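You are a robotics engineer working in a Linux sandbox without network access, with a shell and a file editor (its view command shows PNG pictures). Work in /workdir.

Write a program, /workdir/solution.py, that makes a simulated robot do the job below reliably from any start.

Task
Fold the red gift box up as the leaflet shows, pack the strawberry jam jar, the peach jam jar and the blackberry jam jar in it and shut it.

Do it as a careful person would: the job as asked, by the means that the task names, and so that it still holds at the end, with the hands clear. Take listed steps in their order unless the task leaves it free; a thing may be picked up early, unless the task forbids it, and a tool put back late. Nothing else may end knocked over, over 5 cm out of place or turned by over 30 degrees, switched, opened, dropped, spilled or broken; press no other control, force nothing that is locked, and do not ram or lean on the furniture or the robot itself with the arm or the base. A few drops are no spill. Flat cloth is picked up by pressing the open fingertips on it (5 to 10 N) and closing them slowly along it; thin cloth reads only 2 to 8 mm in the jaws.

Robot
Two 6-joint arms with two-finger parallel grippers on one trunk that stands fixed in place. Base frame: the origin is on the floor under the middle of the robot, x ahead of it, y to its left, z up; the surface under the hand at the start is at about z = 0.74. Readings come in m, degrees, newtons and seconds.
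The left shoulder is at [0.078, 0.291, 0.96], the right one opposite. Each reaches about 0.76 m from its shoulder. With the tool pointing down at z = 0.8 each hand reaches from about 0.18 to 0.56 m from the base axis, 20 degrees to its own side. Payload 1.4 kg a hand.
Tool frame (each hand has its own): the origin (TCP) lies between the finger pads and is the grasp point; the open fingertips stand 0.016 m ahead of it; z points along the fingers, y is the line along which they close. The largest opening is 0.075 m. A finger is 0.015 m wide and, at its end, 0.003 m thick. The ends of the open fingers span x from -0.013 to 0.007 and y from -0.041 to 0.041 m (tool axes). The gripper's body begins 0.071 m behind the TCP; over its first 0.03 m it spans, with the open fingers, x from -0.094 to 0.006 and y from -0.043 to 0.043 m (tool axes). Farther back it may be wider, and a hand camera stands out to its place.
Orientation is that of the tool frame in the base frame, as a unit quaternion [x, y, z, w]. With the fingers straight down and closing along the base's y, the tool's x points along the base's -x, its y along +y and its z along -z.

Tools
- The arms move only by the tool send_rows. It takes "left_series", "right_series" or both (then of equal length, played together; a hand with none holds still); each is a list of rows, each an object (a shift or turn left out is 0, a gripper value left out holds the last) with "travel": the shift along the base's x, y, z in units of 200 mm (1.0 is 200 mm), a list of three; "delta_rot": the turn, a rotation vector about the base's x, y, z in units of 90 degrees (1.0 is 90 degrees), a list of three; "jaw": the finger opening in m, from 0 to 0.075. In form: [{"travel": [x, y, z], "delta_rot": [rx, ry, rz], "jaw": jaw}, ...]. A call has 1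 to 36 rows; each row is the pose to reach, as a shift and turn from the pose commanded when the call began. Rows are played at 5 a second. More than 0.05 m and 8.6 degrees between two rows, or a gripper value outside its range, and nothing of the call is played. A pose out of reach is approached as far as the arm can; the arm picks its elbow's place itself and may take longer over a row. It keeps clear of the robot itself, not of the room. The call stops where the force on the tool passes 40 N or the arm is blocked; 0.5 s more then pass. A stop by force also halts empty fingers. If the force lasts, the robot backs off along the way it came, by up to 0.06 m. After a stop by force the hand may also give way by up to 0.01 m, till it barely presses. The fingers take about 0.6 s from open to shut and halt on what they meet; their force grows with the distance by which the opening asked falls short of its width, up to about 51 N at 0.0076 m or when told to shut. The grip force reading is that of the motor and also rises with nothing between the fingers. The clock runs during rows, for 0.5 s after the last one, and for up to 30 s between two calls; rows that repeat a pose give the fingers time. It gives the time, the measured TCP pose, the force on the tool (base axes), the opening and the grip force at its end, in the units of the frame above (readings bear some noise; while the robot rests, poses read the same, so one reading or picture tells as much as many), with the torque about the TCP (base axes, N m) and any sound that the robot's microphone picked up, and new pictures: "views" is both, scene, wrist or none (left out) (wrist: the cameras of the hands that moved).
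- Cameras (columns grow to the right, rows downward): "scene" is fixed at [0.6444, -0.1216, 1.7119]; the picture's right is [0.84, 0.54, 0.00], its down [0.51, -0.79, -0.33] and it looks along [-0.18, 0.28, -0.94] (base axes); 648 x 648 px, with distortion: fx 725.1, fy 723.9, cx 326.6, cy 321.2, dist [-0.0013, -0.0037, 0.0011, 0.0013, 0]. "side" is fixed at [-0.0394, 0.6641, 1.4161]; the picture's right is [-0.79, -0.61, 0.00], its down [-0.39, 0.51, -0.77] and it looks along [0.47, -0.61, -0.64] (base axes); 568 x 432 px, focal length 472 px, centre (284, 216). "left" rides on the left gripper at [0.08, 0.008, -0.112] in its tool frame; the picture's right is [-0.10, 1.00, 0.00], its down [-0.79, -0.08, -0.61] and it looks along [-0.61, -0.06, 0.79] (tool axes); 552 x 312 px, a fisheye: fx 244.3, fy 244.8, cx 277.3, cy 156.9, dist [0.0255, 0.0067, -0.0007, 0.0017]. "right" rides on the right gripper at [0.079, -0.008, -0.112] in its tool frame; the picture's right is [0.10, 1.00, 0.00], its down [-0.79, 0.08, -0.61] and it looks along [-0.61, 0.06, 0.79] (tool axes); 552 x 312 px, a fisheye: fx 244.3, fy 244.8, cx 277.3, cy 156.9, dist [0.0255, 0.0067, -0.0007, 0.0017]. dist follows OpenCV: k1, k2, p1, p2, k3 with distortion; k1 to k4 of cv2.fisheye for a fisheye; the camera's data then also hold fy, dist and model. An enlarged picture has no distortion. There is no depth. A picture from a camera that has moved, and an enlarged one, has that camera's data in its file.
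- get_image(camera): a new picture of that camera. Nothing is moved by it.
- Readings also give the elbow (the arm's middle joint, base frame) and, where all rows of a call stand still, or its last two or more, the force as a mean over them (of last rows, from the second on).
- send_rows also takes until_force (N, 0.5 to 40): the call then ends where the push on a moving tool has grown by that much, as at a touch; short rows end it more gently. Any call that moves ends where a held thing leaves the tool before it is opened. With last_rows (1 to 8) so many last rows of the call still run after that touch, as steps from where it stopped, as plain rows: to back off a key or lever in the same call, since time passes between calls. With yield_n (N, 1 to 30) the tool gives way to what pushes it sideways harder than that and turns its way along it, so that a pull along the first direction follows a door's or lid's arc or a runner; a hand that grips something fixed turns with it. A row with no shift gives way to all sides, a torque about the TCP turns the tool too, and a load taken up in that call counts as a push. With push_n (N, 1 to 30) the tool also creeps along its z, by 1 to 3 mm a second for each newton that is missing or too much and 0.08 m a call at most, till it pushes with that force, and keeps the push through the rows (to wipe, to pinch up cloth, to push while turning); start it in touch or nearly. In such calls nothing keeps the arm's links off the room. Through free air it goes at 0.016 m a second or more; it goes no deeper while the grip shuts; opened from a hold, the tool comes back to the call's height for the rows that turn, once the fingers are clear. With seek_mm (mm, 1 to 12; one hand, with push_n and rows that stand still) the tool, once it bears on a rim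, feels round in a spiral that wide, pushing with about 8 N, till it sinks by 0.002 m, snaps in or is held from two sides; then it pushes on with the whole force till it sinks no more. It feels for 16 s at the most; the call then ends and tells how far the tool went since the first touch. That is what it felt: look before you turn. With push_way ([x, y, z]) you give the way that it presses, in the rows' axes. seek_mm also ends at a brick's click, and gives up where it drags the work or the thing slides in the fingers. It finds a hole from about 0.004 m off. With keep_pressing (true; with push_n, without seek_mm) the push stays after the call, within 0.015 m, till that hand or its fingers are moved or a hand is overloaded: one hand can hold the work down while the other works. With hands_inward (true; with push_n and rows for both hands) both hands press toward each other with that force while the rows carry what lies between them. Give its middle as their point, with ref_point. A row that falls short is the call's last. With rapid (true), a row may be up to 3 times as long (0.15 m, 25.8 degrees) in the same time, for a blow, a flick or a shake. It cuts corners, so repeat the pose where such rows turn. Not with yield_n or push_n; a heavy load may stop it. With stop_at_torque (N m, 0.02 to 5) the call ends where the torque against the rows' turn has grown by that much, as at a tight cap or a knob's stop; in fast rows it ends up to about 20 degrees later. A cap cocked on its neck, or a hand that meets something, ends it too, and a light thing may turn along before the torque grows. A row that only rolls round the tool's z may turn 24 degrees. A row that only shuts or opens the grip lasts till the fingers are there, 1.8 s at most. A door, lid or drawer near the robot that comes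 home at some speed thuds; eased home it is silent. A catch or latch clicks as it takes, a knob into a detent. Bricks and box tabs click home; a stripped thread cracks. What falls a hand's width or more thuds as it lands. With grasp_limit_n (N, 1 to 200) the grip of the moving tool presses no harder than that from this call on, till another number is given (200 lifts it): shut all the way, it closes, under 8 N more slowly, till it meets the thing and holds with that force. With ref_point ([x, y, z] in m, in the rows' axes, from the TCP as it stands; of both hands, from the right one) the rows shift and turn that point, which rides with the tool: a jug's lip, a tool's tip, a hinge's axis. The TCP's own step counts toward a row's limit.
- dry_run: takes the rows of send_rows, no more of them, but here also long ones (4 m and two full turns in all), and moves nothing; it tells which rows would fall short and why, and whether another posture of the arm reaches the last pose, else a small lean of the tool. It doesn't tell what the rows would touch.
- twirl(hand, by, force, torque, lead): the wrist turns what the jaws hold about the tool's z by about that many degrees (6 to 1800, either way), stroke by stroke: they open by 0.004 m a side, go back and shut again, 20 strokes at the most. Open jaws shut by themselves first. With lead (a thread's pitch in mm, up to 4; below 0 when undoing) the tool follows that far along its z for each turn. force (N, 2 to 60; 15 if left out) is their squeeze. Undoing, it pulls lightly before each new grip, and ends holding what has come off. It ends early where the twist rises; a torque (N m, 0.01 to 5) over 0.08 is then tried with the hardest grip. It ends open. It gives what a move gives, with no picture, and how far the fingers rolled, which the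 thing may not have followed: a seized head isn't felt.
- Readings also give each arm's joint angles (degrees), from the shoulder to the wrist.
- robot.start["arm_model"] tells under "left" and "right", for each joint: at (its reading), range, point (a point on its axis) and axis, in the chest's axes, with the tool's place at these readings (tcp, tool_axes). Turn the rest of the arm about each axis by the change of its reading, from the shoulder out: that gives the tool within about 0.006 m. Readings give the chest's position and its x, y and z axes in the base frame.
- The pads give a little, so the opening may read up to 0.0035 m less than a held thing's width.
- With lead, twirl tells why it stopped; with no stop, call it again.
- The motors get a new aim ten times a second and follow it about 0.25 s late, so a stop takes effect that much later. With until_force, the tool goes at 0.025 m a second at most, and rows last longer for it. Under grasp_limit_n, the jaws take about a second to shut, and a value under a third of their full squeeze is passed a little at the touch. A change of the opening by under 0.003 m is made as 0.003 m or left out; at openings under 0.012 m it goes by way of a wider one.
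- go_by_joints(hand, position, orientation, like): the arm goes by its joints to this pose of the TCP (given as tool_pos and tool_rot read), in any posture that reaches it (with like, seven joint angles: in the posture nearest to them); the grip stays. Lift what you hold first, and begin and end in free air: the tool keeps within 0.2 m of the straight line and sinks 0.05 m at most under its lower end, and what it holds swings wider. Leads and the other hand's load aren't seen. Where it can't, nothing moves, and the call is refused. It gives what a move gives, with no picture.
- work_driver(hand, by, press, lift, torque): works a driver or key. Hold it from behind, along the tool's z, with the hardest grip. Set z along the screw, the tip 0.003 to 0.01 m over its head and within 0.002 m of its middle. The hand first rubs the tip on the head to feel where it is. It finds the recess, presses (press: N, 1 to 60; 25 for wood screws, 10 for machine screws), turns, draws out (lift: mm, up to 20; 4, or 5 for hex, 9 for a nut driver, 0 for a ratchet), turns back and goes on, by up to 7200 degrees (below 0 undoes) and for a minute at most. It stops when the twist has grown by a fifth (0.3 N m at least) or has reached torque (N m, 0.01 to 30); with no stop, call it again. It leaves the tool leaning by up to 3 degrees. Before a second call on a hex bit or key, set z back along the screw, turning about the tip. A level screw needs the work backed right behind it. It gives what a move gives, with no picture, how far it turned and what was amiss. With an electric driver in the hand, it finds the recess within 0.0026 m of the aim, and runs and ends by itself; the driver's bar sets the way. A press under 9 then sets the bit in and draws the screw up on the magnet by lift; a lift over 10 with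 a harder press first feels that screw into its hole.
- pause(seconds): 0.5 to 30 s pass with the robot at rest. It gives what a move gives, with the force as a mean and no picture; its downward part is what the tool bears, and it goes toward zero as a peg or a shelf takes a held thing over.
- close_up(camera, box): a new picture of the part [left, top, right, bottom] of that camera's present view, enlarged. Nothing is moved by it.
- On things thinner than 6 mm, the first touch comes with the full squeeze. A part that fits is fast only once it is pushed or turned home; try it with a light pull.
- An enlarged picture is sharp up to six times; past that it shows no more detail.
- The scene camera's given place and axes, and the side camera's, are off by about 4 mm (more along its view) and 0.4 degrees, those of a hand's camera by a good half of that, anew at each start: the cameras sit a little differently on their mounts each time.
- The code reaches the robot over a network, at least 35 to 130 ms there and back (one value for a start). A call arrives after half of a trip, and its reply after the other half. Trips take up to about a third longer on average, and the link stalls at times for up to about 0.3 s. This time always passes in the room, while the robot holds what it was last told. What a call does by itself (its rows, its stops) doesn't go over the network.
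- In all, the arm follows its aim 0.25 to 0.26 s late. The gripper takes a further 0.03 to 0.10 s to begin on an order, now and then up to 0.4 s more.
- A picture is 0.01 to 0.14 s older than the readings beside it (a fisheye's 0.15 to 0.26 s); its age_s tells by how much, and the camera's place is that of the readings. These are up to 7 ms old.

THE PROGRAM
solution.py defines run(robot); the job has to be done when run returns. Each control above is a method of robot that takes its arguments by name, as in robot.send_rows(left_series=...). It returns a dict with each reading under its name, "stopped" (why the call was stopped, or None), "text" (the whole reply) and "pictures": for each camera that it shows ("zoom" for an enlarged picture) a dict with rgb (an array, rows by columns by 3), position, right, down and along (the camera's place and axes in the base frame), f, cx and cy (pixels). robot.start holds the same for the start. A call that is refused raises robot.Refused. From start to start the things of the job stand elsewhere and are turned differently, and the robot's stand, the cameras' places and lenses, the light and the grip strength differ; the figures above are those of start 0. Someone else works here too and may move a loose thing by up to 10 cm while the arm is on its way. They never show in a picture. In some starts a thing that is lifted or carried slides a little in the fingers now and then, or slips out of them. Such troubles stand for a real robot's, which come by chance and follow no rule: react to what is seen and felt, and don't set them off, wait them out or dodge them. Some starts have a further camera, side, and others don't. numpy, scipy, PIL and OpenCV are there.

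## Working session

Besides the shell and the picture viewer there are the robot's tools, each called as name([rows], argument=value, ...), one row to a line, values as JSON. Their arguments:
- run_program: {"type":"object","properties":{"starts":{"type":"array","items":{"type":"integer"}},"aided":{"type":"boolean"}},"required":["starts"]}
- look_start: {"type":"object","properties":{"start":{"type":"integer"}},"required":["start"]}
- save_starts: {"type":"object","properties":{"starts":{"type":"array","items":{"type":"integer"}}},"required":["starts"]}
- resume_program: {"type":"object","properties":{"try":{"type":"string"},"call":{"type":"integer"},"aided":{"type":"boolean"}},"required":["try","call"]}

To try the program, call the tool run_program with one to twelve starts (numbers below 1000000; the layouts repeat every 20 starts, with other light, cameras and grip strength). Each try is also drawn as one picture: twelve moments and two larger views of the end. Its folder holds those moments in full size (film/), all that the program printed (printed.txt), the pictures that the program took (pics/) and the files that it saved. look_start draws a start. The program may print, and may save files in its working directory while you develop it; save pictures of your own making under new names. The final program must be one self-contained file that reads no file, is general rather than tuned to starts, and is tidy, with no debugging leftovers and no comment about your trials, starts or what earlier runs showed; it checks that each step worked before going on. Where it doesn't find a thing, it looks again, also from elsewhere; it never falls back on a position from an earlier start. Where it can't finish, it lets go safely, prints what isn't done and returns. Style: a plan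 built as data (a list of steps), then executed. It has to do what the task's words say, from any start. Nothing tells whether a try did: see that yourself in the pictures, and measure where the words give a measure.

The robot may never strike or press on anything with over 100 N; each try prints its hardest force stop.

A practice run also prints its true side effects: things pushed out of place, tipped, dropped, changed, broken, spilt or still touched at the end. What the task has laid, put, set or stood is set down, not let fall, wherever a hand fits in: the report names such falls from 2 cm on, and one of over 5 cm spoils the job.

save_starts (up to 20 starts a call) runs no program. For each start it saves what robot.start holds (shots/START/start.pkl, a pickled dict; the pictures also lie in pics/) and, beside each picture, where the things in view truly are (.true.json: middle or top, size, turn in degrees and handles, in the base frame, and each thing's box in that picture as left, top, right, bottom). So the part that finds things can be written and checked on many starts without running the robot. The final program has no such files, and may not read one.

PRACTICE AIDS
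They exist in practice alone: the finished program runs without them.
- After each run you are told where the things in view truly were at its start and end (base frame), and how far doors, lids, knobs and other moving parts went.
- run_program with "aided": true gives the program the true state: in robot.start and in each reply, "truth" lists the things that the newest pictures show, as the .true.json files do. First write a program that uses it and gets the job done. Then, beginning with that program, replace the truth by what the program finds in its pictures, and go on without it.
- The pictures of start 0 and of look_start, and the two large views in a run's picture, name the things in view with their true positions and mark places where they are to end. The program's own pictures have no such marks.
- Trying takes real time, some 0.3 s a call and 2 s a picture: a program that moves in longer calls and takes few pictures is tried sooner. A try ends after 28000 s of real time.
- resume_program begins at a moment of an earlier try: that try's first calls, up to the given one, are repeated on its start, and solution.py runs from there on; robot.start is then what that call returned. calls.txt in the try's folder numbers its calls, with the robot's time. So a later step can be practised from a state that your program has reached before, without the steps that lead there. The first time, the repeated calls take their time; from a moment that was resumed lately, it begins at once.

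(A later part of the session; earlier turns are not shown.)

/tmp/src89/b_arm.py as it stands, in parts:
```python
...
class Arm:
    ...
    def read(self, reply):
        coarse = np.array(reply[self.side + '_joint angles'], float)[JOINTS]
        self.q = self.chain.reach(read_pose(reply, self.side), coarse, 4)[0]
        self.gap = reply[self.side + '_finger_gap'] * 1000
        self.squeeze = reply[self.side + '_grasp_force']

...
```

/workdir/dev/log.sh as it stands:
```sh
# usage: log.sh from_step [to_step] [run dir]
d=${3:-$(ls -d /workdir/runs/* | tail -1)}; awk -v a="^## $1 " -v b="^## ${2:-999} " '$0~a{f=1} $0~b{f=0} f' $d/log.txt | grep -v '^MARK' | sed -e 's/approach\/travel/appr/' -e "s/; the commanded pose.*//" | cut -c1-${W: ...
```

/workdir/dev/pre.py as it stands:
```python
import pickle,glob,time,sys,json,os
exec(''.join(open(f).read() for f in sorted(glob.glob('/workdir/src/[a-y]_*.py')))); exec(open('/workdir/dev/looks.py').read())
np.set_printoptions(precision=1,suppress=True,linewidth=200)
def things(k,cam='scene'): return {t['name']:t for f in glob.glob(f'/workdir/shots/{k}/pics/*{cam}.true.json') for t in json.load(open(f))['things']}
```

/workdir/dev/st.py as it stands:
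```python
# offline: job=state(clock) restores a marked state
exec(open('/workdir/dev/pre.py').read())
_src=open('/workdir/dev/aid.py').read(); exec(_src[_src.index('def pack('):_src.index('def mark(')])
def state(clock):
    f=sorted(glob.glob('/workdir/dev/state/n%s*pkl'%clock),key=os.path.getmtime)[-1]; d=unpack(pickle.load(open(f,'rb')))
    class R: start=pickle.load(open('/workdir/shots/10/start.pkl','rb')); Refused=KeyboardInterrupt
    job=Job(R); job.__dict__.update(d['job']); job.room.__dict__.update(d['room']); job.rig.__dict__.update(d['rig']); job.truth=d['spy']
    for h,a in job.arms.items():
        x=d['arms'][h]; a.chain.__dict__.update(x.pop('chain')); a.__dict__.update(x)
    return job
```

```bash
cd /workdir; sed -n '312,395p' runs/089_start38/log.txt | sed "s/{.stopped.: .stopped in/STOP/; s/the commanded pose.*//" | cut -c1-210; for s in 21 34 32 39; do echo == $s; grep "raise_front" runs/089_start$s/log.txt | cut -c1-170 | grep "front="; done
```

```text
439 806s bring/let_go r(89,-39,81) e(-1,1,0) g33.6 box -5,5,1,0,0
   LOOK 441 [-0.2  5.2 -0.5] 0.71 calls 2
MARK  442 808.0
## 6 take the strawberry jam jar [394. 109. -88.]
443 811s take_jar/travel r(174,-58,78) e(1,-2,-1) g57.7 box 0,-5,0,0,0 straw(198,-38,38)t0
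   LID strawberry 120 fisheye [0.6 0.8 0.5]
445 813s take_jar/travel r(201,-42,78) e(3,-2,-1) g57.7 box 0,-5,0,0,0
   LID strawberry 120 fisheye [0.6 1.3 0.5]
447 815s action/take_jar r(198,-38,25) e(-0,2,1) g57.7 box 0,-5,0,0,0
448 818s take_jar/pinch r(198,-38,25) e(-1,1,0) g40.3 S28 box 0,-5,0,0,0
   !! STOP row 5 (right hand): the held thing left the tool; 
450 821s action/take_jar r(198,-37,82) e(-1,2,2) g0.0 box 0,-5,0,0,0 straw(204,-32,38)t0
450 821s action/take_jar r(198,-37,82) e(-1,2,2) g0.0 box 0,-5,0,0,0
UNFINISHED {'front': 88, 'tuck': 18, 'back': 92, 'lid': -1, 'innerR': 96, 'innerL': 96, 'back earR': 90, 'front earR': 90, 'outerR': 90, 'topR': 84, 'back earL': 90, 'front earL': 90, 'outerL': 88, 'topL': 84}
MARK  451 822.3
## 6 take the strawberry jam jar [394. 109. -88.]
   LID strawberry 550 radial [-0.9  2.3  0.5]
   LID strawberry 45 None [0.1 1.8 0.5]
455 826s take_jar/travel r(204,-35,80) e(1,-1,1) g57.7 box 0,-5,0,0,0
   LID strawberry 120 fisheye [1.1 0.3 0.5]
457 828s action/take_jar r(203,-31,27) e(-2,2,2) g57.7 box 0,-5,0,0,0
458 829s take_jar/settle r(204,-31,26) e(-2,2,2) g57.7 box 0,-5,0,0,0
459 830s take_jar/settle r(205,-34,25) e(0,-1,0) g57.7 box 0,-5,0,0,0
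460 832s take_jar/pinch r(206,-35,24) e(1,-2,-1) g40.3 S28 box 0,-5,0,0,0
   !! STOP row 5 (right hand): the held thing left the tool; 
462 836s action/take_jar r(205,-33,81) e(-1,0,1) g0.0 box 0,-5,0,0,0 straw(201,-27,38)t0
462 836s action/take_jar r(205,-33,81) e(-1,0,1) g0.0 box 0,-5,0,0,0
UNFINISHED {'front': 88, 'tuck': 18, 'back': 92, 'lid': -1, 'innerR': 96, 'innerL': 96, 'back earR': 90, 'front earR': 90, 'outerR': 90, 'topR': 84, 'back earL': 90, 'front earL': 90, 'outerL': 88, 'topL': 84}
MARK  463 837.4
## 6 take the strawberry jam jar [394. 109. -88.]
   LID strawberry 550 radial [-2.4  3.8  0.5]
   LID strawberry 45 None [1.6 2.8 0.5]
467 841s take_jar/travel r(201,-28,79) e(-0,-1,-1) g58.3 box 0,-5,0,0,0
   LID strawberry 120 fisheye [1.1 1.3 0.5]
469 843s action/take_jar r(200,-27,25) e(-2,1,0) g58.3 box 0,-5,0,0,0
470 846s take_jar/pinch r(200,-27,25) e(-2,1,0) g40.3 S29 box 0,-5,0,0,0
471 847s action/take_jar r(200,-25,81) e(-1,3,1) g40.3 S29 box 0,-5,0,0,0 straw(200,-26,94)t0
MARK  472 848.2
## 6 stand the strawberry jam jar in the box [394. 109. -88.]
473 852s approach/travel r(51,-36,98) e(2,-2,-6) g40.3 S30 box 0,-5,0,0,0 straw(52,-36,112)t6
480 859s views_all_round/travel l(-194,-51,253) e(0,1,-0) g33.6 box 0,-5,0,0,0
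484 865s views_all_round/travel l(-436,-145,223) e(1,-3,-2) g33.6 box 0,-5,0,0,0 straw(53,-37,110)t6
488 870s views_all_round/travel r(405,-73,253) e(-0,0,-0) g40.3 S29 box 0,-5,0,0,0 straw(407,-75,268)t21
   LOOK 491 [-1.4  5.2 -0.6] 0.65 innerL:66+30 topL:51+33 calls 18
492 875s approach/travel r(48,-38,99) e(-0,-4,-5) g40.3 S28 box 1,-5,1,0,0 straw(48,-40,112)t6
498 881s views_all_round/travel l(-195,-52,254) e(-0,-1,1) g33.6 box 1,-5,1,0,0 straw(47,-39,114)t7
502 887s views_all_round/travel l(-438,-144,224) e(-2,-2,-1) g33.6 box 1,-5,1,0,0
506 892s views_all_round/travel r(406,-73,255) e(1,-0,2) g40.3 S29 box 1,-5,1,0,0 straw(409,-75,270)t21
   LOOK 509 [-0.9  5.2 -0.5] 0.61 innerL:66+30 topL:51+32 calls 17
510 897s approach/travel r(47,-35,99) e(-2,-1,-5) g40.3 S29 box 1,-5,1,0,0 straw(47,-36,114)t7
516 903s views_all_round/travel l(-194,-51,253) e(1,0,-1) g33.6 box 1,-5,1,0,0
520 909s views_all_round/travel l(-435,-144,222) e(1,-1,-3) g33.6 box 1,-5,1,0,0 straw(46,-35,114)t7
524 914s views_all_round/travel r(408,-73,253) e(3,0,-0) g40.3 S29 box 1,-5,1,0,0 straw(410,-75,268)t21
   LOOK 527 [-1.5  5.2 -0.6] 0.62 innerL:66+30 topL:51+32 calls 17
528 919s approach/travel r(44,-34,101) e(-4,-1,-3) g40.3 S29 box 2,-5,1,0,0 straw(45,-36,116)t7
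534 925s views_all_round/travel l(-194,-51,254) e(0,0,0) g33.6 box 2,-5,1,0,0
538 930s views_all_round/travel l(-436,-143,224) e(0,-0,-1) g33.6 box 2,-5,1,0,0
542 936s views_all_round/travel r(408,-73,254) e(3,-0,0) g40.3 S29 box 2,-5,1,0,0 straw(410,-76,268)t21
   LOOK 545 [-0.8  5.2 -0.5] 0.63 innerL:66+30 topL:51+31 calls 17
TROUBLE the box does not stay put set_jar/approach
548 938s recover r(408,-74,254) e(1,-1,0) g40.3 S30 box 1,-5,1,0,0
   LOOK 550 [-0.3  5.2 -0.5] 0.60 innerL:66+31 topL:51+30 calls 2
UNFINISHED {'front': 88, 'tuck': 18, 'back': 92, 'lid': -1, 'innerR': 96, 'innerL': 97, 'back earR': 90, 'front earR': 90, 'outerR': 90, 'topR': 83, 'back earL': 90, 'front earL': 90, 'outerL': 67, 'topL': 82}
MARK  551 939.6
## 6 stand the strawberry jam jar in the box [394. 109. -88.]
552 944s approach/travel r(47,-36,99) e(-3,-2,-5) g40.3 S29 box 0,-5,0,0,0 straw(47,-37,114)t7
558 950s views_all_round/travel l(-196,-52,255) e(-2,-1,1) g33.6 box 0,-5,0,0,0 straw(46,-36,114)t7
562 955s views_all_round/travel l(-437,-143,223) e(-0,-1,-1) g33.6 box 0,-5,0,0,0
566 960s views_all_round/travel r(406,-73,253) e(1,-0,-1) g40.3 S30 box 0,-5,0,0,0 straw(409,-75,266)t21
   LOOK 569 [-1.3  5.3 -0.6] 0.60 innerL:66+31 topL:51+29 calls 17
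570 965s approach/travel r(48,-35,102) e(-0,-1,-2) g40.3 S29 box 1,-5,1,0,0 straw(49,-36,116)t6
576 972s views_all_round/travel l(-194,-52,253) e(1,-1,-1) g33.6 box 1,-5,1,0,0
580 977s views_all_round/travel l(-437,-143,225) e(-0,-1,1) g33.6 box 1,-5,1,0,0 straw(47,-35,116)t7
584 982s views_all_round/travel r(407,-74,252) e(2,-1,-2) g40.3 S29 box 1,-5,1,0,0 straw(409,-76,266)t21
   LOOK 587 [-2.1  2.1 -0.6] 0.63 innerL:66+31 topL:51+28 calls 17
588 987s approach/travel r(46,-39,104) e(-2,-3,0) g40.3 S29 box 2,-2,1,0,0 straw(46,-41,118)t7
   LOOK 590 [ 0.1  0.8 -0.4] 0.65 innerL:66+30 calls 2
591 990s action/set_jar r(46,-5,63) e(-3,2,1) g40.3 S29 straw(47,-5,78)t7
592 993s action/set_jar r(49,1,25) e(-0,-0,1) g40.3 S29 straw(49,1,40)t7
593 995s set_jar/drop_off r(48,1,26) e(-1,-1,1) g47.3 straw(49,2,38)t0
594 998s set_jar/drop_off r(48,-37,103) e(-1,1,-1) g47.3
   LOOK 596 [ 0.4  0.8 -0.4] 0.65 innerL:66+30 calls 2
   LID strawberry 75 fisheye [-0.7  0.1  0.5]
MARK  598 1000.0
== 21
128 201s raise_front/take l(36,-77,22) e(1,-1,-3) g12.6 front=24 box 1,2,-0,5,2
131 212s action/raise_front l(35,-18,20) e(1,4,3) g3.3 S26 front=150 frontearR=-28 frontearL=-28 backearR=1 box 3,8,-0,0,0
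132 219s action/raise_front l(35,-46,38) e(0,-1,0) g3.0 S27 front=89 frontearR=-12 frontearL=-12 box 3,-1,-1,1,1
134 222s raise_front/release l(35,-46,38) e(1,0,1) g27.8 front=83 box 4,-1,-1,1,0
137 224s action/raise_front l(37,-52,38) e(-1,-0,1) g11.8 front=80
138 226s raise_front/pinch l(37,-52,39) e(-1,1,1) g2.6 S30 front=81
139 232s action/raise_front l(36,-15,20) e(-2,1,4) g3.7 S28 front=152 frontearR=-33 frontearL=-33 box -1,2,-1,0,0
140 240s action/raise_front l(36,-47,39) e(-1,-0,1) g3.0 S28 front=89 frontearR=-18 frontearL=-18
142 242s raise_front/release l(36,-48,38) e(1,-1,0) g27.8 front=87
147 247s action/raise_front l(37,-52,37) e(0,-4,1) g3.0 S29 front=79 box 1,-4,-1,1,0
== 34
136 231s action/raise_front l(36,-18,19) e(-0,3,1) g3.3 S28 front=149 frontearR=-27 frontearL=-27 box 0,7,0,0,0
137 238s action/raise_front l(37,-47,37) e(-1,0,-1) g2.7 S31 front=89 frontearR=-12 frontearL=-12 box -1,0,0,2,1
139 240s raise_front/release l(37,-48,37) e(1,-1,0) g27.7 front=82
142 242s action/raise_front l(35,-53,37) e(-2,-1,0) g12.2 front=80
144 250s action/raise_front l(36,-15,19) e(-1,1,2) g3.6 S31 front=152 frontearR=-32 frontearL=-32 box 0,2,0,0,0
145 257s action/raise_front l(35,-47,38) e(-1,0,1) g2.8 S27 front=89 frontearR=-18 frontearL=-18
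147 259s raise_front/release l(34,-47,38) e(-1,1,0) g27.8 front=87
152 264s action/raise_front l(36,-55,37) e(0,-3,1) g2.8 S28 front=79 box 1,-2,0,1,0
== 32
150 255s action/raise_front l(34,-17,21) e(0,3,3) g3.1 S29 frontearR=-28 front=150 frontearL=-28 box 3,5,1,0,0
151 262s action/raise_front l(35,-48,41) e(2,1,3) g2.9 S26 frontearR=-12 front=88 frontearL=-12 box 4,2,-0,1,0
153 265s raise_front/release l(36,-47,42) e(1,1,1) g27.7 front=83 box 4,2,-0,1,0
158 269s action/raise_front l(36,-53,37) e(-1,-0,-0) g2.6 S31 front=78
== 39
162 272s action/raise_front l(32,-20,19) e(-1,1,1) g3.1 S28 frontearR=-30 front=150 backearR=1 frontearL=-30 box 4,6,1,0,0
163 279s action/raise_front l(33,-48,37) e(1,1,-1) g2.6 S30 frontearR=-14 outerR=1 front=89 frontearL=-14 box 3,1,1,2,1
165 281s raise_front/release l(34,-49,36) e(2,0,-0) g27.8 front=83 box 4,1,1,1,0
170 286s action/raise_front l(35,-54,37) e(0,-1,0) g2.9 S27 front=79 box 2,-2,0,1,0
```

```bash
cd /workdir; f(){ sed "s/{.stopped.: .stopped in/STOP/; s/the commanded pose.*//" | cut -c1-200; }; echo 28; sed -n '125,158p' runs/089_start28/log.txt | f; echo 26; sed -n '128,174p' runs/089_start26/log.txt | f | grep -v "lift_flap/grip\|action/lift"; echo 34; sed -n '106,117p;334,345p' runs/089_start34/log.txt | f
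```

```text
28
MARK  197 362.5
## 3 lift the right side flap off the table [377. 222. -84.]
198 369s approach/travel l(190,3,61) e(3,1,-0) g72.3
201 371s action/lift_flap l(190,2,12) e(3,1,1) g72.3
202 372s lift_flap/settle l(187,-0,10) e(-1,-2,-1) g72.3
203 374s lift_flap/settle l(184,-2,9) e(-3,-3,-2) g72.3
204 374s lift_flap/settle l(189,2,11) e(2,1,0) g72.3
205 377s action/lift_flap l(191,3,4) e(4,1,-0) g71.9
206 384s action/lift_flap l(188,2,4) e(5,1,-1) g57.4 S8 back=72 box 5,-1,-0,1,0
207 385s action/lift_flap l(188,2,4) e(5,1,-1) g57.4 S8 box 5,-1,-0,1,0
208 386s action/lift_flap l(186,3,4) e(-1,1,-2) g57.4 S7 innerR=2 box 5,-1,-0,1,0
209 387s action/lift_flap l(187,3,7) e(-0,1,-2) g57.1 S7 innerR=7 box 5,-1,-0,1,0
210 388s action/lift_flap l(188,2,10) e(0,1,-2) g52.8 S10 innerR=12 box 4,-0,-0,1,0
211 389s action/lift_flap l(187,2,14) e(1,0,-2) g52.8 S10 topR=1 innerR=18 box 4,-0,-0,1,0
212 391s action/lift_flap l(184,3,20) e(0,1,-1) g52.8 S9 innerR=28 box 4,-0,-0,1,0
213 392s action/lift_flap l(180,3,26) e(-0,1,-0) g52.8 S9 topR=2 innerR=39 box 4,-0,-0,1,0
214 394s action/lift_flap l(172,2,30) e(-2,1,-1) g52.8 S10 topR=1 innerR=55 box 4,-0,-0,1,0
215 397s action/lift_flap l(174,2,35) e(-0,1,1) g33.0 S0 innerR=25 box 4,0,-0,0,0
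216 399s action/lift_flap l(175,3,37) e(1,2,4) g74.6 topR=-0 box 4,0,-0,1,0
217 401s action/lift_flap l(201,4,105) e(7,3,3) g74.6 box 4,0,-0,1,0
MARK  220 402.8
## 3 lift the left side flap off the table [378. 218. -85.]
221 408s approach/travel l(-186,-1,61) e(0,-1,0) g71.6
224 410s action/lift_flap l(-188,2,12) e(-1,2,1) g71.6
225 411s lift_flap/settle l(-187,1,11) e(0,1,0) g71.6
   !! {'left hand out of reach, approached as far as the arm can': "row 8 (row 8: the arm would meet the robot's body; short by 0.007 m and 1.0 degrees)"}
226 413s action/lift_flap l(-188,-3,3) e(0,0,0) g71.6
TROUBLE left hand out of reach, approached as far as the arm can lift_flap/move/move/play/play
229 415s let_go/release l(-187,-3,3) e(1,-0,0) g74.6
   !! {'left hand out of reach, approached as far as the arm can': "row 1 (row 1: the arm would meet the robot's body; short by 0.018 m and 1.0 degrees)"}
230 416s recover/let_go l(-187,-3,3) e(0,0,0) g74.6
UNFINISHED {'front': 68, 'tuck': 21, 'back': 72, 'lid': 4, 'innerR': 24}
MARK  233 417.8
## 3 lift the left side flap off the table [378. 219. -85.]
26
197 355s bring/let_go l(-20,55,219) e(1,2,1) g27.2 back=73 box 0,4,-0,0,0
MARK  200 356.7
## 3 lift the right side flap off the table [414. 194. -84.]
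201 362s approach/travel l(187,2,59) e(2,-2,-2) g72.3
205 366s lift_flap/settle l(185,0,11) e(-3,-2,1) g72.3
206 367s lift_flap/settle l(184,0,11) e(-4,-2,0) g72.3
207 368s lift_flap/settle l(184,1,11) e(-4,-2,0) g72.3
MARK  223 395.1
## 3 lift the left side flap off the table [415. 192. -84.]
224 399s approach/travel l(-190,0,60) e(-3,0,-1) g72.0
   LOOK 226 [-0.6  0.2  0.1] 0.70 front:70-10 calls 2
228 402s lift_flap/settle l(-189,-1,10) e(1,-2,-1) g72.0
   LOOK 243 [-0.7  0.2  0.6] 0.63 front:70-6 calls 2
MARK  244 429.9
## 3 fold the right back ear in [414. 194. -85.]
245 435s stand_by/travel r(214,13,152) e(-1,-0,1) g0.0
TROUBLE no free way for the left arm fold_ear/clamp_front/take/approach/travel/route
   LOOK 249 [-0.9  0.2  0.6] 0.60 calls 2
UNFINISHED {'front': 64, 'tuck': 18, 'back': 72, 'lid': 5, 'innerR': 24, 'innerL': 25}
34
178 306s action/lift_flap l(5,213,37) e(-4,3,7) g75.0 box -1,2,-0,1,0
179 309s action/lift_flap l(12,242,104) e(4,5,4) g75.0
MARK  182 310.1
## 2 fold the back wall up [397. 164. -24.]
184 323s approach/travel r(80,5,64) e(-0,-2,-11) g0.0
187 325s action/raise_back r(80,9,10) e(1,1,0) g0.0 front=73
   !! STOP row 9 (right hand): the arm was blocked (hand on something outside); 
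188 328s action/raise_back r(80,8,4) e(0,0,0) g0.0 front=68
TROUBLE stopped in row 9 (right hand): the arm was blocked (hand on something outside); 
191 331s recover/let_go r(81,-63,92) e(1,-3,-3) g0.0
UNFINISHED {'front': 69, 'tuck': 25}
MARK  194 332.6
   LID strawberry 75 fisheye [-0.3 -0.6  0.5]
MARK  451 813.5
## 6 take the blackberry jam jar [385. 110. -88.]
452 818s take_jar/travel r(249,89,81) e(4,1,1) g57.6
   LID blackberry 120 fisheye [-0.3 -0.7  0.5]
454 820s action/take_jar r(248,90,24) e(1,1,-1) g57.6 black(252,37,38)t0
455 824s take_jar/pinch r(248,90,21) e(1,0,-3) g0.0
TROUBLE the right fingers shut to 0.0 mm take_jar/pinch/expect
458 825s recover/let_go r(260,78,77) e(-0,2,1) g0.0
UNFINISHED {'front': 90, 'tuck': 18, 'back': 89, 'lid': 2, 'innerR': 96, 'innerL': 96, 'back earR': 92, 'front earR': 90, 'outerR': 91, 'topR': 84, 'back earL': 90, 'front earL': 90, 'outerL': 91, 'to
MARK  461 826.5
## 6 take the blackberry jam jar [385. 110. -88.]
```

```bash
cd /workdir; f(){ sed "s/{.stopped.: .stopped in/STOP/; s/the commanded pose.*//" | cut -c1-200; }; sed -n '470,515p' runs/089_start38/log.txt | f; echo; awk '/^## 8/{p=1} p' runs/089_start21/log.txt | f
```

```text
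674 1140s fold_wing/hold_tuck r(57,40,170) e(0,1,-2) g2.0
675 1142s let_go/release l(-60,40,169) e(-0,-0,-1) g2.0
676 1143s let_go/release l(-59,40,169) e(-0,-0,-1) g27.0
677 1145s approach/let_go l(-105,33,197) e(0,4,-0) g27.0 tuck=18
678 1147s approach/travel l(-153,88,130) e(-0,-2,-0) g46.1
   LOOK 680 [ 0.6 -0.2 -0. ] 0.77 innerL:66+29 topL:51+21 calls 2
681 1149s action/fold_wing l(-116,86,107) e(-1,-3,-0) g46.1
682 1154s action/fold_wing l(-58,40,102) e(-6,-3,-4) g17.4 outerL=50 lid=3 tuck=17 wingL=152
683 1156s action/fold_wing l(-58,46,102) e(-8,3,-4) g6.1 S26 topR=73 lid=1 wingL=172 black(-44,1,38)t0
684 1159s fold_wing/let_go l(-138,45,131) e(-0,3,-0) g48.4 outerL=42 wingL=94 peach(2,1,38)t0
   LOOK 686 [-0.3  0.3 -0.4] 0.76 innerL:66+28 topL:51+20 calls 2
MARK  687 1160.5
## 8 tuck the lid in [416. 160. -81.]
688 1168s shut_lid/bend_tuck r(58,5,140) e(0,-3,-1) g2.0 lid=13 tuck=95 wingL=91
689 1171s approach/travel l(-5,30,177) e(2,-1,1) g64.4 back=91
695 1176s views_all_round/travel l(-151,-63,253) e(-0,-1,-1) g64.4
699 1182s views_all_round/travel l(-404,-123,223) e(1,-1,-1) g64.4
   LOOK 702 [-0.6  0.2  0.1] 0.60 calls 13
703 1188s approach/travel l(-8,32,175) e(0,2,-1) g64.4
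   LOOK 705 [-0.2 -0.1 -0. ] 0.61 calls 2
706 1191s action/shut_lid l(4,24,141) e(-1,0,-1) g64.4
707 1193s action/shut_lid l(4,15,137) e(-1,3,0) g42.9 tuck=96
708 1195s shut_lid/let_go r(102,5,149) e(0,2,4) g14.5 lid=15 tuck=95 box 1,4,0,0,0 straw(50,0,38)t0 peach(3,-0,38)t0
709 1198s action/shut_lid l(3,6,106) e(-1,7,1) g36.8 innerL=71 lid=25 tuck=132 box 1,4,0,0,0
710 1202s action/shut_lid l(5,6,95) e(0,23,17) g41.2 r(5,-1,1) tuck=134 straw(51,-1,38)t0 peach(3,-2,38)t0 black(-44,-0,38)t0
711 1205s action/shut_lid l(7,8,88) e(2,40,13) g55.1 r(9,-0,1) innerL=66 lid=15 tuck=107 box -0,-3,1,0,0 straw(51,0,38)t0 peach(3,0,38)t0 black(-45,1,38)t0
712 1208s action/shut_lid l(5,29,89) e(1,45,20) g43.5 S48 r(11,0,-1) innerR=105 lid=-9 tuck=123 box 1,-4,1,1,0
713 1211s shut_lid/press_home l(5,20,82) e(1,38,19) g43.5 S47 r(10,1,-1) lid=10 box 1,-4,1,0,0
714 1215s stand_by/let_go l(5,24,147) e(-5,1,-8) g43.2 S47 topR=74 back=88 lid=-8 box -5,-45,1,54,7 straw(49,-2,92)t7 peach(3,-2,92)t7 black(-45,-1,92)t7
715 1218s stand_by/travel l(29,37,147) e(-2,2,-4) g43.2 S46 box -205,-36,52,63,16 straw(54,2,86)t16 peach(8,1,98)t16 black(-38,2,112)t16
721 1222s views_all_round/travel l(53,22,249) e(4,-0,-5) g43.2 S46 topR=75 lid=-9 box -172,-112,46,172,34 straw(63,-4,172)t34 peach(29,-7,194)t34 black(-6,-5,216)t34
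725 1228s views_all_round/travel l(53,19,221) e(4,0,-3) g43.2 S45 box -356,-143,136,144,34 straw(62,-5,144)t34 peach(28,-7,166)t34 black(-6,-7,188)t34
729 1236s views_all_round/travel r(-581,-542,253) e(0,0,-1) g14.5 box -356,-143,136,143,34
733 1243s views_all_round/travel r(-837,-600,222) e(-3,-2,-2) g14.5 box -356,-143,136,143,34 straw(62,-5,142)t34 black(-7,-6,186)t34
   LOOK 736 [-231.1 -149.3 -100. ] 0.00 tuck:124-35 lid:-9+99 innerL:66+28 calls 21
TROUBLE the box is not in sight shut_lid/press_home/look/look/expect
739 1247s let_go/release r(-837,-601,222) e(-2,-2,-2) g39.4 tuck=124 box -356,-143,136,142,34
745 1253s views_all_round/travel l(52,22,248) e(4,1,-6) g42.9 S45 box -172,-111,45,172,34 straw(62,-4,172)t34 peach(28,-7,194)t34 black(-6,-6,216)t34
749 1259s views_all_round/travel l(52,21,219) e(4,0,-5) g42.9 S43 box -355,-142,135,142,34 straw(62,-4,142)t34 peach(28,-7,164)t34 black(-7,-6,186)t34
753 1266s views_all_round/travel r(-574,-552,255) e(-0,1,1) g39.4 box -355,-142,135,142,34
757 1273s views_all_round/travel r(-827,-614,225) e(-2,-2,0) g39.4 box -355,-142,135,141,34
   LOOK 760 [-82.6 -80.5 -99.8] 0.12 tuck:125-36 lid:-9+101 innerL:66+28 calls 21
MARK  761 1275.1
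## 9 take the hands away [415. 159. -81.]
MARK  762 1276.2
FINISHED

## 8 tuck the lid in [423. 158. -81.]
503 911s shut_lid/bend_tuck r(56,6,140) e(-1,-5,-1) g1.9 lid=13 tuck=95 box 1,-3,1,0,0 straw(48,2,38)t0 black(-43,5,38)t0
504 914s approach/travel l(-5,33,177) e(4,-0,1) g64.8 back=90 box 1,-3,1,0,0
507 916s action/shut_lid l(3,26,141) e(1,1,-2) g64.8 box 2,-2,-1,0,0
508 919s action/shut_lid l(2,17,137) e(-1,4,-1) g42.9 tuck=96 box 2,0,-1,0,0
509 921s shut_lid/let_go r(102,4,146) e(1,3,0) g14.1 lid=16 tuck=93 box 2,5,0,0,0 straw(49,-1,38)t0 peach(-0,0,38)t0 black(-42,3,38)t0
   !! STOP row 11 (left hand): the held thing left the tool; 
511 925s action/shut_lid l(2,-1,101) e(-1,-1,-4) g36.3 lid=36 tuck=128 box 2,3,0,0,0 straw(49,-1,38)t0 black(-42,3,38)t0
511 925s action/shut_lid l(2,-1,101) e(-1,-1,-4) g36.3 box 2,3,0,0,0
512 928s action/shut_lid l(2,-15,78) e(-1,3,1) g40.0 lid=60 tuck=123 box 2,3,0,0,0 peach(0,0,38)t0
513 931s action/shut_lid l(3,-27,71) e(-3,6,-4) g56.2 front=89 lid=79 tuck=99 straw(49,-0,38)t0 peach(0,1,38)t0 black(-43,4,38)t0
514 934s action/shut_lid l(3,-17,67) e(-3,1,-2) g28.1 lid=92 tuck=88 box -0,-2,0,0,0
515 937s shut_lid/press_home l(2,-18,61) e(-3,1,-2) g28.1 back=91 box -0,-2,0,0,0
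516 941s stand_by/let_go l(5,-16,154) e(0,3,-0) g28.1 box -0,-2,0,0,0
518 944s stand_by/travel l(-215,13,151) e(-2,-2,1) g28.1 box -0,-2,0,0,0
MARK  521 946.0
## 9 take the hands away [420. 158. -79.]
522 950s park/travel l(-410,-114,223) e(0,0,-1) g28.1
525 963s park/travel r(653,-314,225) e(3,0,1) g14.1
MARK  526 963.6
FINISHED
```

```bash
cd /workdir; cat > /tmp/t.py <<'E'
exec(open('/workdir/dev/st.py').read())
ims=[]
import re
for s in (21,23,24,25,26,28,29,32,34,35,38,39):
    L=open(f'/workdir/runs/089_start{s}/log.txt').read()
    c=re.findall(r'MARK\s+\d+ ([\d.]+)',L)[1]
    job=state('%.1f'%float(c)); R=job.room
    i=cv2.resize((R.taken*(255-100*R.low)).astype('u1')[::-1,::-1],None,fx=1.5,fy=1.5,interpolation=0); i[:,0]=i[0]=80; cv2.putText(i,f'{s} edge {R.edge}',(5,215),0,0.6,200,1); ims.append(i)
    print(s,re.findall(r'## (\d) (?:lift the [ftr]|fold the left back|take the straw|fold the right lid).*\[(.*)\]',L))
cv2.imwrite('/tmp/all.png',np.vstack([np.hstack(ims[r*3:r*3+3]) for r in range(4)]))
E
python3 /tmp/t.py | sed "s/[',]//g; s/\. */ /g"
```

```text
21 [(1 371 216 -5 ) (2 397 160 -24 ) (3 381 222 -90 ) (4 384 204 -89 ) (6 386 113 -88 ) (7 425 158 -81 )]
23 [(1 371 221 -5 ) (2 396 161 -24 ) (3 385 223 -89 ) (4 385 203 -89 ) (6 386 110 -88 ) (7 407 159 -80 )]
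24 [(1 368 221 -9 ) (1 368 217 -8 ) (2 395 163 -24 ) (3 381 224 -89 ) (4 385 202 -89 ) (6 384 106 -90 ) (7 426 157 -80 )]
25 [(1 375 215 -4 ) (2 385 146 -24 ) (2 388 149 -24 ) (3 375 223 -90 ) (4 386 203 -89 ) (6 389 100 -88 ) (7 408 143 -80 )]
26 [(1 362 190 -9 ) (2 386 162 -24 ) (2 390 167 -24 ) (3 414 194 -84 )]
28 [(1 374 221 -8 ) (2 405 161 -24 ) (2 409 168 -24 ) (3 377 222 -84 )]
29 [(1 381 216 -5 ) (2 394 160 -24 ) (3 381 222 -89 ) (4 384 203 -89 ) (6 386 112 -88 ) (7 417 143 -81 )]
32 [(1 379 224 -5 ) (2 394 160 -24 ) (3 384 220 -90 ) (4 384 203 -89 ) (6 385 110 -88 ) (7 408 155 -80 )]
34 [(1 380 221 -4 ) (2 397 162 -24 ) (3 382 223 -90 ) (4 383 202 -89 ) (6 385 110 -88 ) (7 408 127 -80 )]
35 [(1 371 219 -7 ) (2 366 162 -19 ) (3 380 224 -90 ) (4 382 200 -90 ) (6 387 116 -88 ) (7 414 142 -81 )]
38 [(1 377 222 -4 ) (2 389 160 -24 ) (3 383 237 -90 ) (4 385 204 -89 ) (6 394 109 -88 ) (6 394 109 -88 ) (6 394 109 -88 ) (7 416 160 -81 )]
39 [(1 377 220 -5 ) (1 378 208 -4 ) (2 405 164 -23 ) (3 387 221 -89 ) (4 384 203 -89 ) (6 387 109 -88 ) (7 424 158 -81 )]
```

View /tmp/all.png

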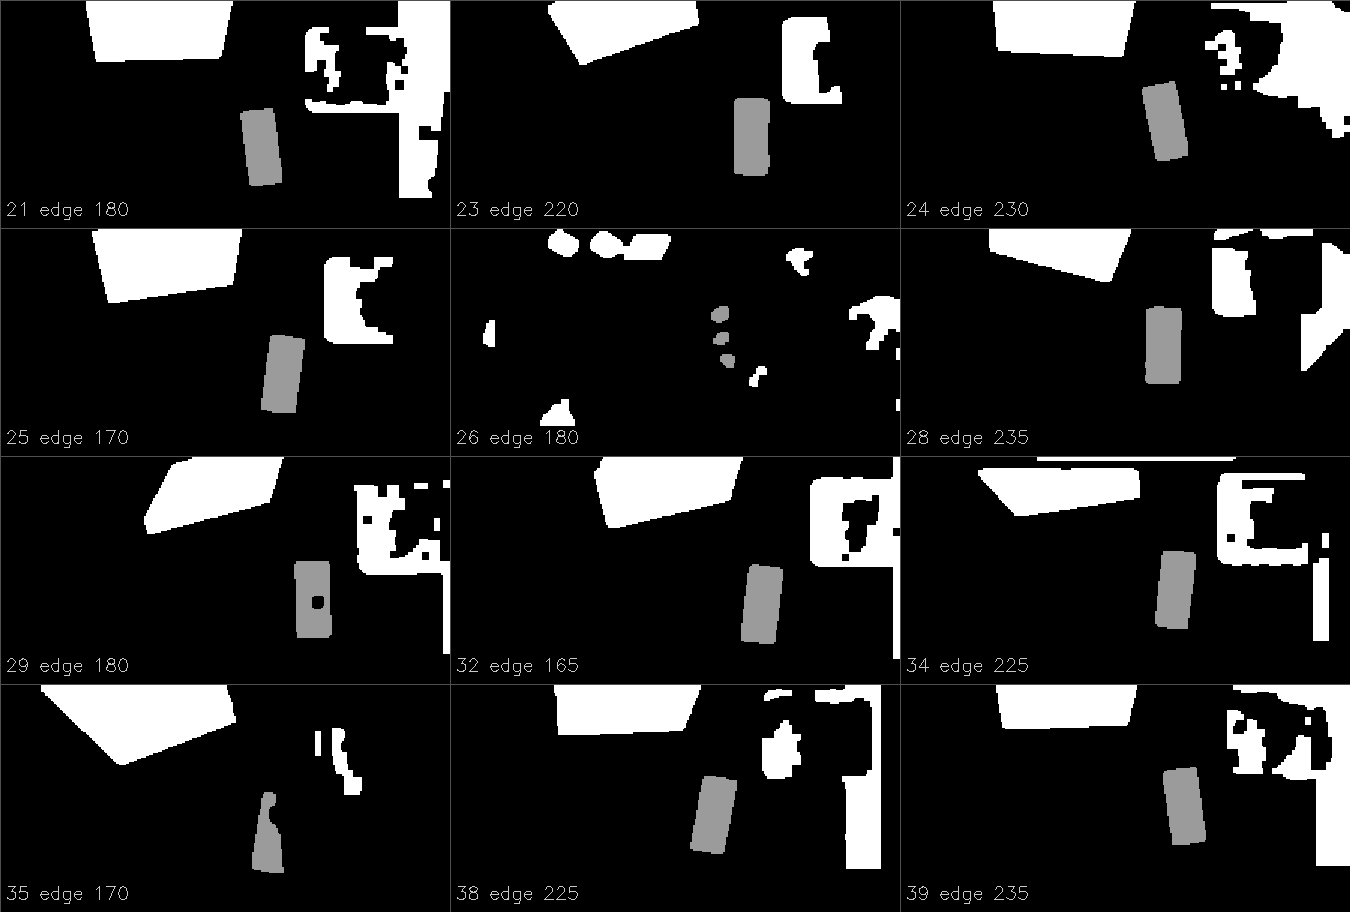

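```bash
cd /workdir; sed -n 1,135p src/d_vision.py; ls runs/089_start26/pics | grep png | head -14 | tr '\n' ' '
```

```text
# ---------------------------------------------------------------- pictures

def hues(rgb):
    """How much redder than green, and how much greener than blue."""
    r, g, b = np.moveaxis(rgb, -1, 0)
    return (r - g) / (r + g + 10), (g - b) / (g + b + 10)


def is_red(rgb):
    warm, yellow = hues(rgb)
    return (warm > 0.27) & (yellow < 0.2) & (rgb[..., 0] > 22)


def is_buff(rgb):
    """The colour of the table, and of the card's cut edges."""
    warm, yellow = hues(rgb)
    return (warm < 0.22) & (yellow > 0.06) & (rgb[..., 1] > 30)


def sample(image, pixels):
    pixels = np.asarray(pixels, 'f4')
    return cv2.remap(image.astype('f4'), pixels[..., 0], pixels[..., 1], cv2.INTER_LINEAR)


class View:
    """A picture and its camera's pose."""

    def __init__(self, picture, T=None):
        self.picture, self.is_on_hand = picture, picture.get('model') == 'fisheye'
        self.T = camera_pose(picture) if T is None else T
        self.rgb = cv2.GaussianBlur(picture['rgb'].astype('f4'), (0, 0), 0.8)
        self.evidence = is_red(self.rgb).astype('f4') - is_buff(self.rgb)
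        self.size = np.array(self.evidence.shape[::-1])

    def project(self, points, T=None):
        p, T = self.picture, self.T if T is None else T
        d = (np.reshape(points, (-1, 3)) - T[:3, 3]) @ T[:3, :3]
        k = p.get('dist')
        if self.is_on_hand:
            r = np.hypot(d[:, 0], d[:, 1]) + 1e-9
            t = np.arctan2(r, d[:, 2])
            xy = d[:, :2] * (t * np.polyval([*k[3::-1], 1], np.minimum(t * t, 2.5)) / r)[:, None]
        else:
            xy = d[:, :2] / np.maximum(d[:, 2:], 1)
            if k is not None:
                x, y = xy.T
                r2 = np.minimum(x * x + y * y, 2)
                g = 1 + r2 * (k[0] + r2 * k[1])
                xy = np.c_[x * g + 2 * k[2] * x * y + k[3] * (r2 + 2 * x * x),
                           y * g + k[2] * (r2 + 2 * y * y) + 2 * k[3] * x * y]
        return (xy * [p['f'], p.get('fy', p['f'])] + [p['cx'], p['cy']]).reshape(*np.shape(points)[:-1], 2)

    def from_above(self, image, xs, ys, z):
        """The image as a map of the level plane at z; index it by [x, y]."""
        gx, gy = np.meshgrid(xs, ys, indexing='ij')
        return sample(image, self.project(np.stack([gx, gy, np.full(gx.shape, z)], -1)))

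    def rims(self, placed):
        """The rims on the card's near and far faces, which way round they run, and where its thickness shows."""
        T = np.array(list(placed.values()))[OWNER]
        ends, normal = RIM @ T[:, :3, :3].swapaxes(1, 2) + T[:, None, :3, 3], T[:, :3, 2]
        sight = self.T[:3, 3] - ends[:, 0]
        side = np.sign((sight * normal).sum(1))
        up = (normal * side[:, None] * CARD / 2)[:, None]
        return ends + up, ends - up, side, (sight * np.cross(ends[:, 1] - ends[:, 0], normal)).sum(1) > 0

    def draw(self, placed):
        """What the camera would see: 1 + a panel's number where that is red, the negative on its cut edges."""
        near, far, _, shows = self.rims(placed)
        quads = np.clip(self.project(np.hstack([near, far[:, ::-1]])) * 8, -2e4, 2e4).round().astype('i4')
        distance = np.bincount(OWNER, norm(near[:, 0] - self.T[:3, 3], axis=1)) / np.bincount(OWNER)
        distance[0] = np.inf
        labels = np.zeros(self.evidence.shape, 'i2')
        for k in np.argsort(-distance).tolist():
            own = OWNER == k
            cv2.fillPoly(labels, quads[own & shows & ~CUT], k + 1, shift=3)
            cv2.fillPoly(labels, quads[own & shows & CUT], -k - 1, shift=3)
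            cv2.fillPoly(labels, quads[None, own, 0], k + 1, shift=3)
        return labels

    def likeness(self, placed):
        return self.evidence[self.draw(placed) > 0].sum()

    def borders(self, placed):
        """Where red should end in the picture: the panels, the pieces of rim, and the normals out of the red."""
        labels, (near, far, side, shows) = self.draw(placed), self.rims(placed)
        which = np.r_[np.flatnonzero(CUT | ~shows), np.flatnonzero(shows)]
        ends = np.vstack([near[CUT | ~shows], far[shows]])
        way = side[which] * np.r_[np.ones((CUT | ~shows).sum()), np.where(CUT[shows], -1, 1)]
        pixels = self.project(ends)
        along = pixels[:, 1] - pixels[:, 0]
        normals = unit(along)[:, ::-1] * [-1, 1] * way[:, None]
        across = (pixels.mean(1)[:, None] + normals[:, None] * np.array([-3, -1.2, 1.5, 2.5])[:, None]).round()
        seen = labels[tuple(np.clip(across, 0, self.size - 1).astype(int).T[::-1])].T
        good = ((seen[:, :2] > 0).all(1) & (seen[:, 2:] <= 0).all(1) & (abs(seen[:, 1:3]).T == OWNER[which] + 1).any(0)
                & (abs(across - self.size / 2) < self.size / 2 - 2).all((1, 2)) & (norm(along, axis=1) > 2))
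        return OWNER[which[good]], ends[good], normals[good]

    def find_borders(self, ends, normals, reach, T=None):
        """Look along the normals for where red card ends; tells also where it is found, and where it should be."""
        steps, rows = np.arange(-reach - 3, reach + 3.01, 0.5), np.arange(len(ends))
        pixels = self.project(ends, T)
        colours = np.mean([sample(self.rgb, (pixels[:, 0] * t + pixels[:, 1] * (1 - t))[:, None]
                                  + normals[:, None] * steps[:, None]) for t in (0.1, 0.3, 0.5, 0.7, 0.9)], axis=0)
        redness, red, buff = colours[..., 0] - colours[..., 1], is_red(colours), is_buff(colours)
        drop = (redness[:, 5:-7] - redness[:, 7:-5]) / (abs(redness[:, :-12]) + 8)
        score = np.where(red[:, 1:-11] & (buff[:, 10:-2] | buff[:, 12:]), drop * (1 - 0.3 * abs(steps[6:-6]) / reach), 0)
        best = np.clip(score.argmax(1), 1, score.shape[1] - 2)
        before, peak, after = (drop[rows, best + k] for k in (-1, 0, 1))
        nudge = 0.25 * (before - after) / np.minimum(before - 2 * peak + after, -1e-6)
        found = (score[rows, best] > 0.08) & (abs(nudge) < 0.8)
        in_sight = (red | buff)[:, len(steps) // 2 + np.array([-5, 5])].all(1)
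        return self.project(ends.mean(1), T) + normals * (steps[6 + best] + nudge)[:, None], found, in_sight


def locate_camera(view, B, reaches, spread):
    """The camera's true pose, from the outline of the flat blank at B; also how many edge points agree."""
    x, (_, ends, normals) = np.zeros(6), view.borders(frames(FLAT, B))
    for reach in reaches:
        if len(ends) < 30:
            return view.T, 0
        seen, found, _ = view.find_borders(ends, normals, reach, view.T @ twist(x))
        if found.sum() < 30:
            return view.T, 0

        def misses(x):
            return ((view.project(ends.mean(1), view.T @ twist(x)) - seen) * normals).sum(1)[found]
        x, miss, _ = solve_robustly(misses, x, reach / 5, spread)
    return view.T @ twist(x), int((abs(miss) < 0.6).sum())


def search_box(view, angles, around=None):
    """The rough place (x, y, yaw) of the box with these folds, anywhere on the table or around a place."""
    cell, size = 5, 321
    centre = np.array([400.0, 150.0]) if around is None else around[:2]
000_left.png 000_right.png 000_scene.png 000_side.png 002_scene.png 003_zoom.png 004_zoom.png 005_scene.png 006_zoom.png 007_scene.png 008_zoom.png 009_scene.png 010_zoom.png 011_scene.png 
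```

```bash
cd /workdir; python3 - <<'E'
import cv2,numpy as np,glob
ims=[]
for s in (26,35,24):
    f=[f for f in sorted(glob.glob(f'runs/089_start{s}/pics/*scene.png'))][1]
    i=cv2.resize(cv2.imread(f),(500,500),interpolation=cv2.INTER_AREA); ims.append(i)
cv2.imwrite('/tmp/all.png',np.hstack(ims))
E
```

```text
(no output)
```

View /tmp/all.png

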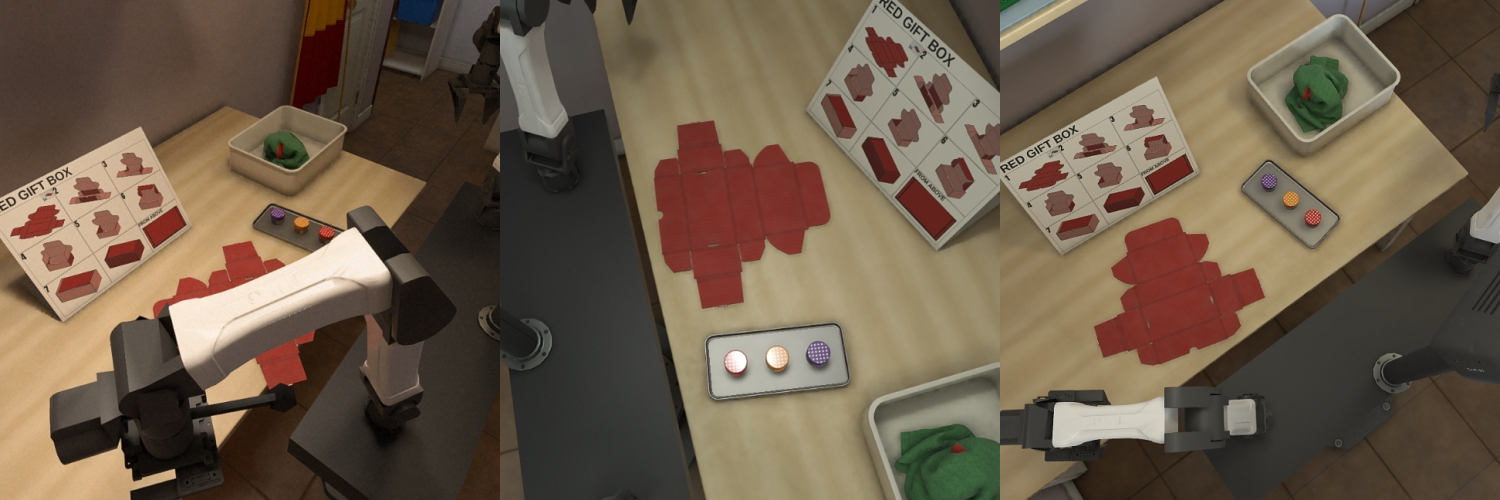

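save_starts(starts=[100,101,102,103,104,105,106,107,108,109,110,111,112,113,114,115,116,117,118,119])

```text
shots/100: start.pkl, pics/000_scene.true.json, pics/000_right.true.json, pics/000_left.true.json, pics/000_side.true.json
shots/101: start.pkl, pics/000_scene.true.json, pics/000_right.true.json, pics/000_left.true.json, pics/000_side.true.json
shots/102: start.pkl, pics/000_scene.true.json, pics/000_right.true.json, pics/000_left.true.json, pics/000_side.true.json
shots/103: start.pkl, pics/000_scene.true.json, pics/000_right.true.json, pics/000_left.true.json, pics/000_side.true.json
shots/104: start.pkl, pics/000_scene.true.json, pics/000_right.true.json, pics/000_left.true.json, pics/000_side.true.json
shots/105: start.pkl, pics/000_scene.true.json, pics/000_right.true.json, pics/000_left.true.json, pics/000_side.true.json
shots/106: start.pkl, pics/000_scene.true.json, pics/000_right.true.json, pics/000_left.true.json, pics/000_side.true.json
shots/107: start.pkl, pics/000_scene.true.json, pics/000_right.true.json, pics/000_left.true.json, pics/000_side.true.json
shots/108: start.pkl, pics/000_scene.true.json, pics/000_right.true.json, pics/000_left.true.json, pics/000_side.true.json
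shots/109: start.pkl, pics/000_scene.true.json, pics/000_right.true.json, pics/000_left.true.json, pics/000_side.true.json
shots/110: start.pkl, pics/000_scene.true.json, pics/000_right.true.json, pics/000_left.true.json, pics/000_side.true.json
shots/111: start.pkl, pics/000_scene.true.json, pics/000_right.true.json, pics/000_left.true.json, pics/000_side.true.json
shots/112: start.pkl, pics/000_scene.true.json, pics/000_right.true.json, pics/000_left.true.json, pics/000_side.true.json
shots/113: start.pkl, pics/000_scene.true.json, pics/000_right.true.json, pics/000_left.true.json, pics/000_side.true.json
shots/114: start.pkl, pics/000_scene.true.json, pics/000_right.true.json, pics/000_left.true.json, pics/000_side.true.json
shots/115: start.pkl, pics/000_scene.true.json, pics/000_right.true.json, pics/000_left.true.json, pics/000_side.true.json
shots/116: start.pkl, pics/000_scene.true.json, pics/000_right.true.json, pics/000_left.true.json, pics/000_side.true.json
shots/117: start.pkl, pics/000_scene.true.json, pics/000_right.true.json, pics/000_left.true.json, pics/000_side.true.json
shots/118: start.pkl, pics/000_scene.true.json, pics/000_right.true.json, pics/000_left.true.json, pics/000_side.true.json
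shots/119: start.pkl, pics/000_scene.true.json, pics/000_right.true.json, pics/000_left.true.json, pics/000_side.true.json
```

save_starts(starts=[120,121,122,123,124,125,126,127,128,129,130,131,132,133,134,135,136,137,138,139])

```text
shots/120: start.pkl, pics/000_scene.true.json, pics/000_right.true.json, pics/000_left.true.json, pics/000_side.true.json
shots/121: start.pkl, pics/000_scene.true.json, pics/000_right.true.json, pics/000_left.true.json, pics/000_side.true.json
shots/122: start.pkl, pics/000_scene.true.json, pics/000_right.true.json, pics/000_left.true.json, pics/000_side.true.json
shots/123: start.pkl, pics/000_scene.true.json, pics/000_right.true.json, pics/000_left.true.json, pics/000_side.true.json
shots/124: start.pkl, pics/000_scene.true.json, pics/000_right.true.json, pics/000_left.true.json, pics/000_side.true.json
shots/125: start.pkl, pics/000_scene.true.json, pics/000_right.true.json, pics/000_left.true.json, pics/000_side.true.json
shots/126: start.pkl, pics/000_scene.true.json, pics/000_right.true.json, pics/000_left.true.json, pics/000_side.true.json
shots/127: start.pkl, pics/000_scene.true.json, pics/000_right.true.json, pics/000_left.true.json, pics/000_side.true.json
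shots/128: start.pkl, pics/000_scene.true.json, pics/000_right.true.json, pics/000_left.true.json, pics/000_side.true.json
shots/129: start.pkl, pics/000_scene.true.json, pics/000_right.true.json, pics/000_left.true.json, pics/000_side.true.json
shots/130: start.pkl, pics/000_scene.true.json, pics/000_right.true.json, pics/000_left.true.json, pics/000_side.true.json
shots/131: start.pkl, pics/000_scene.true.json, pics/000_right.true.json, pics/000_left.true.json, pics/000_side.true.json
shots/132: start.pkl, pics/000_scene.true.json, pics/000_right.true.json, pics/000_left.true.json, pics/000_side.true.json
shots/133: start.pkl, pics/000_scene.true.json, pics/000_right.true.json, pics/000_left.true.json, pics/000_side.true.json
shots/134: start.pkl, pics/000_scene.true.json, pics/000_right.true.json, pics/000_left.true.json, pics/000_side.true.json
shots/135: start.pkl, pics/000_scene.true.json, pics/000_right.true.json, pics/000_left.true.json, pics/000_side.true.json
shots/136: start.pkl, pics/000_scene.true.json, pics/000_right.true.json, pics/000_left.true.json, pics/000_side.true.json
shots/137: start.pkl, pics/000_scene.true.json, pics/000_right.true.json, pics/000_left.true.json, pics/000_side.true.json
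shots/138: start.pkl, pics/000_scene.true.json, pics/000_right.true.json, pics/000_left.true.json, pics/000_side.true.json
shots/139: start.pkl, pics/000_scene.true.json, pics/000_right.true.json, pics/000_left.true.json, pics/000_side.true.json
```

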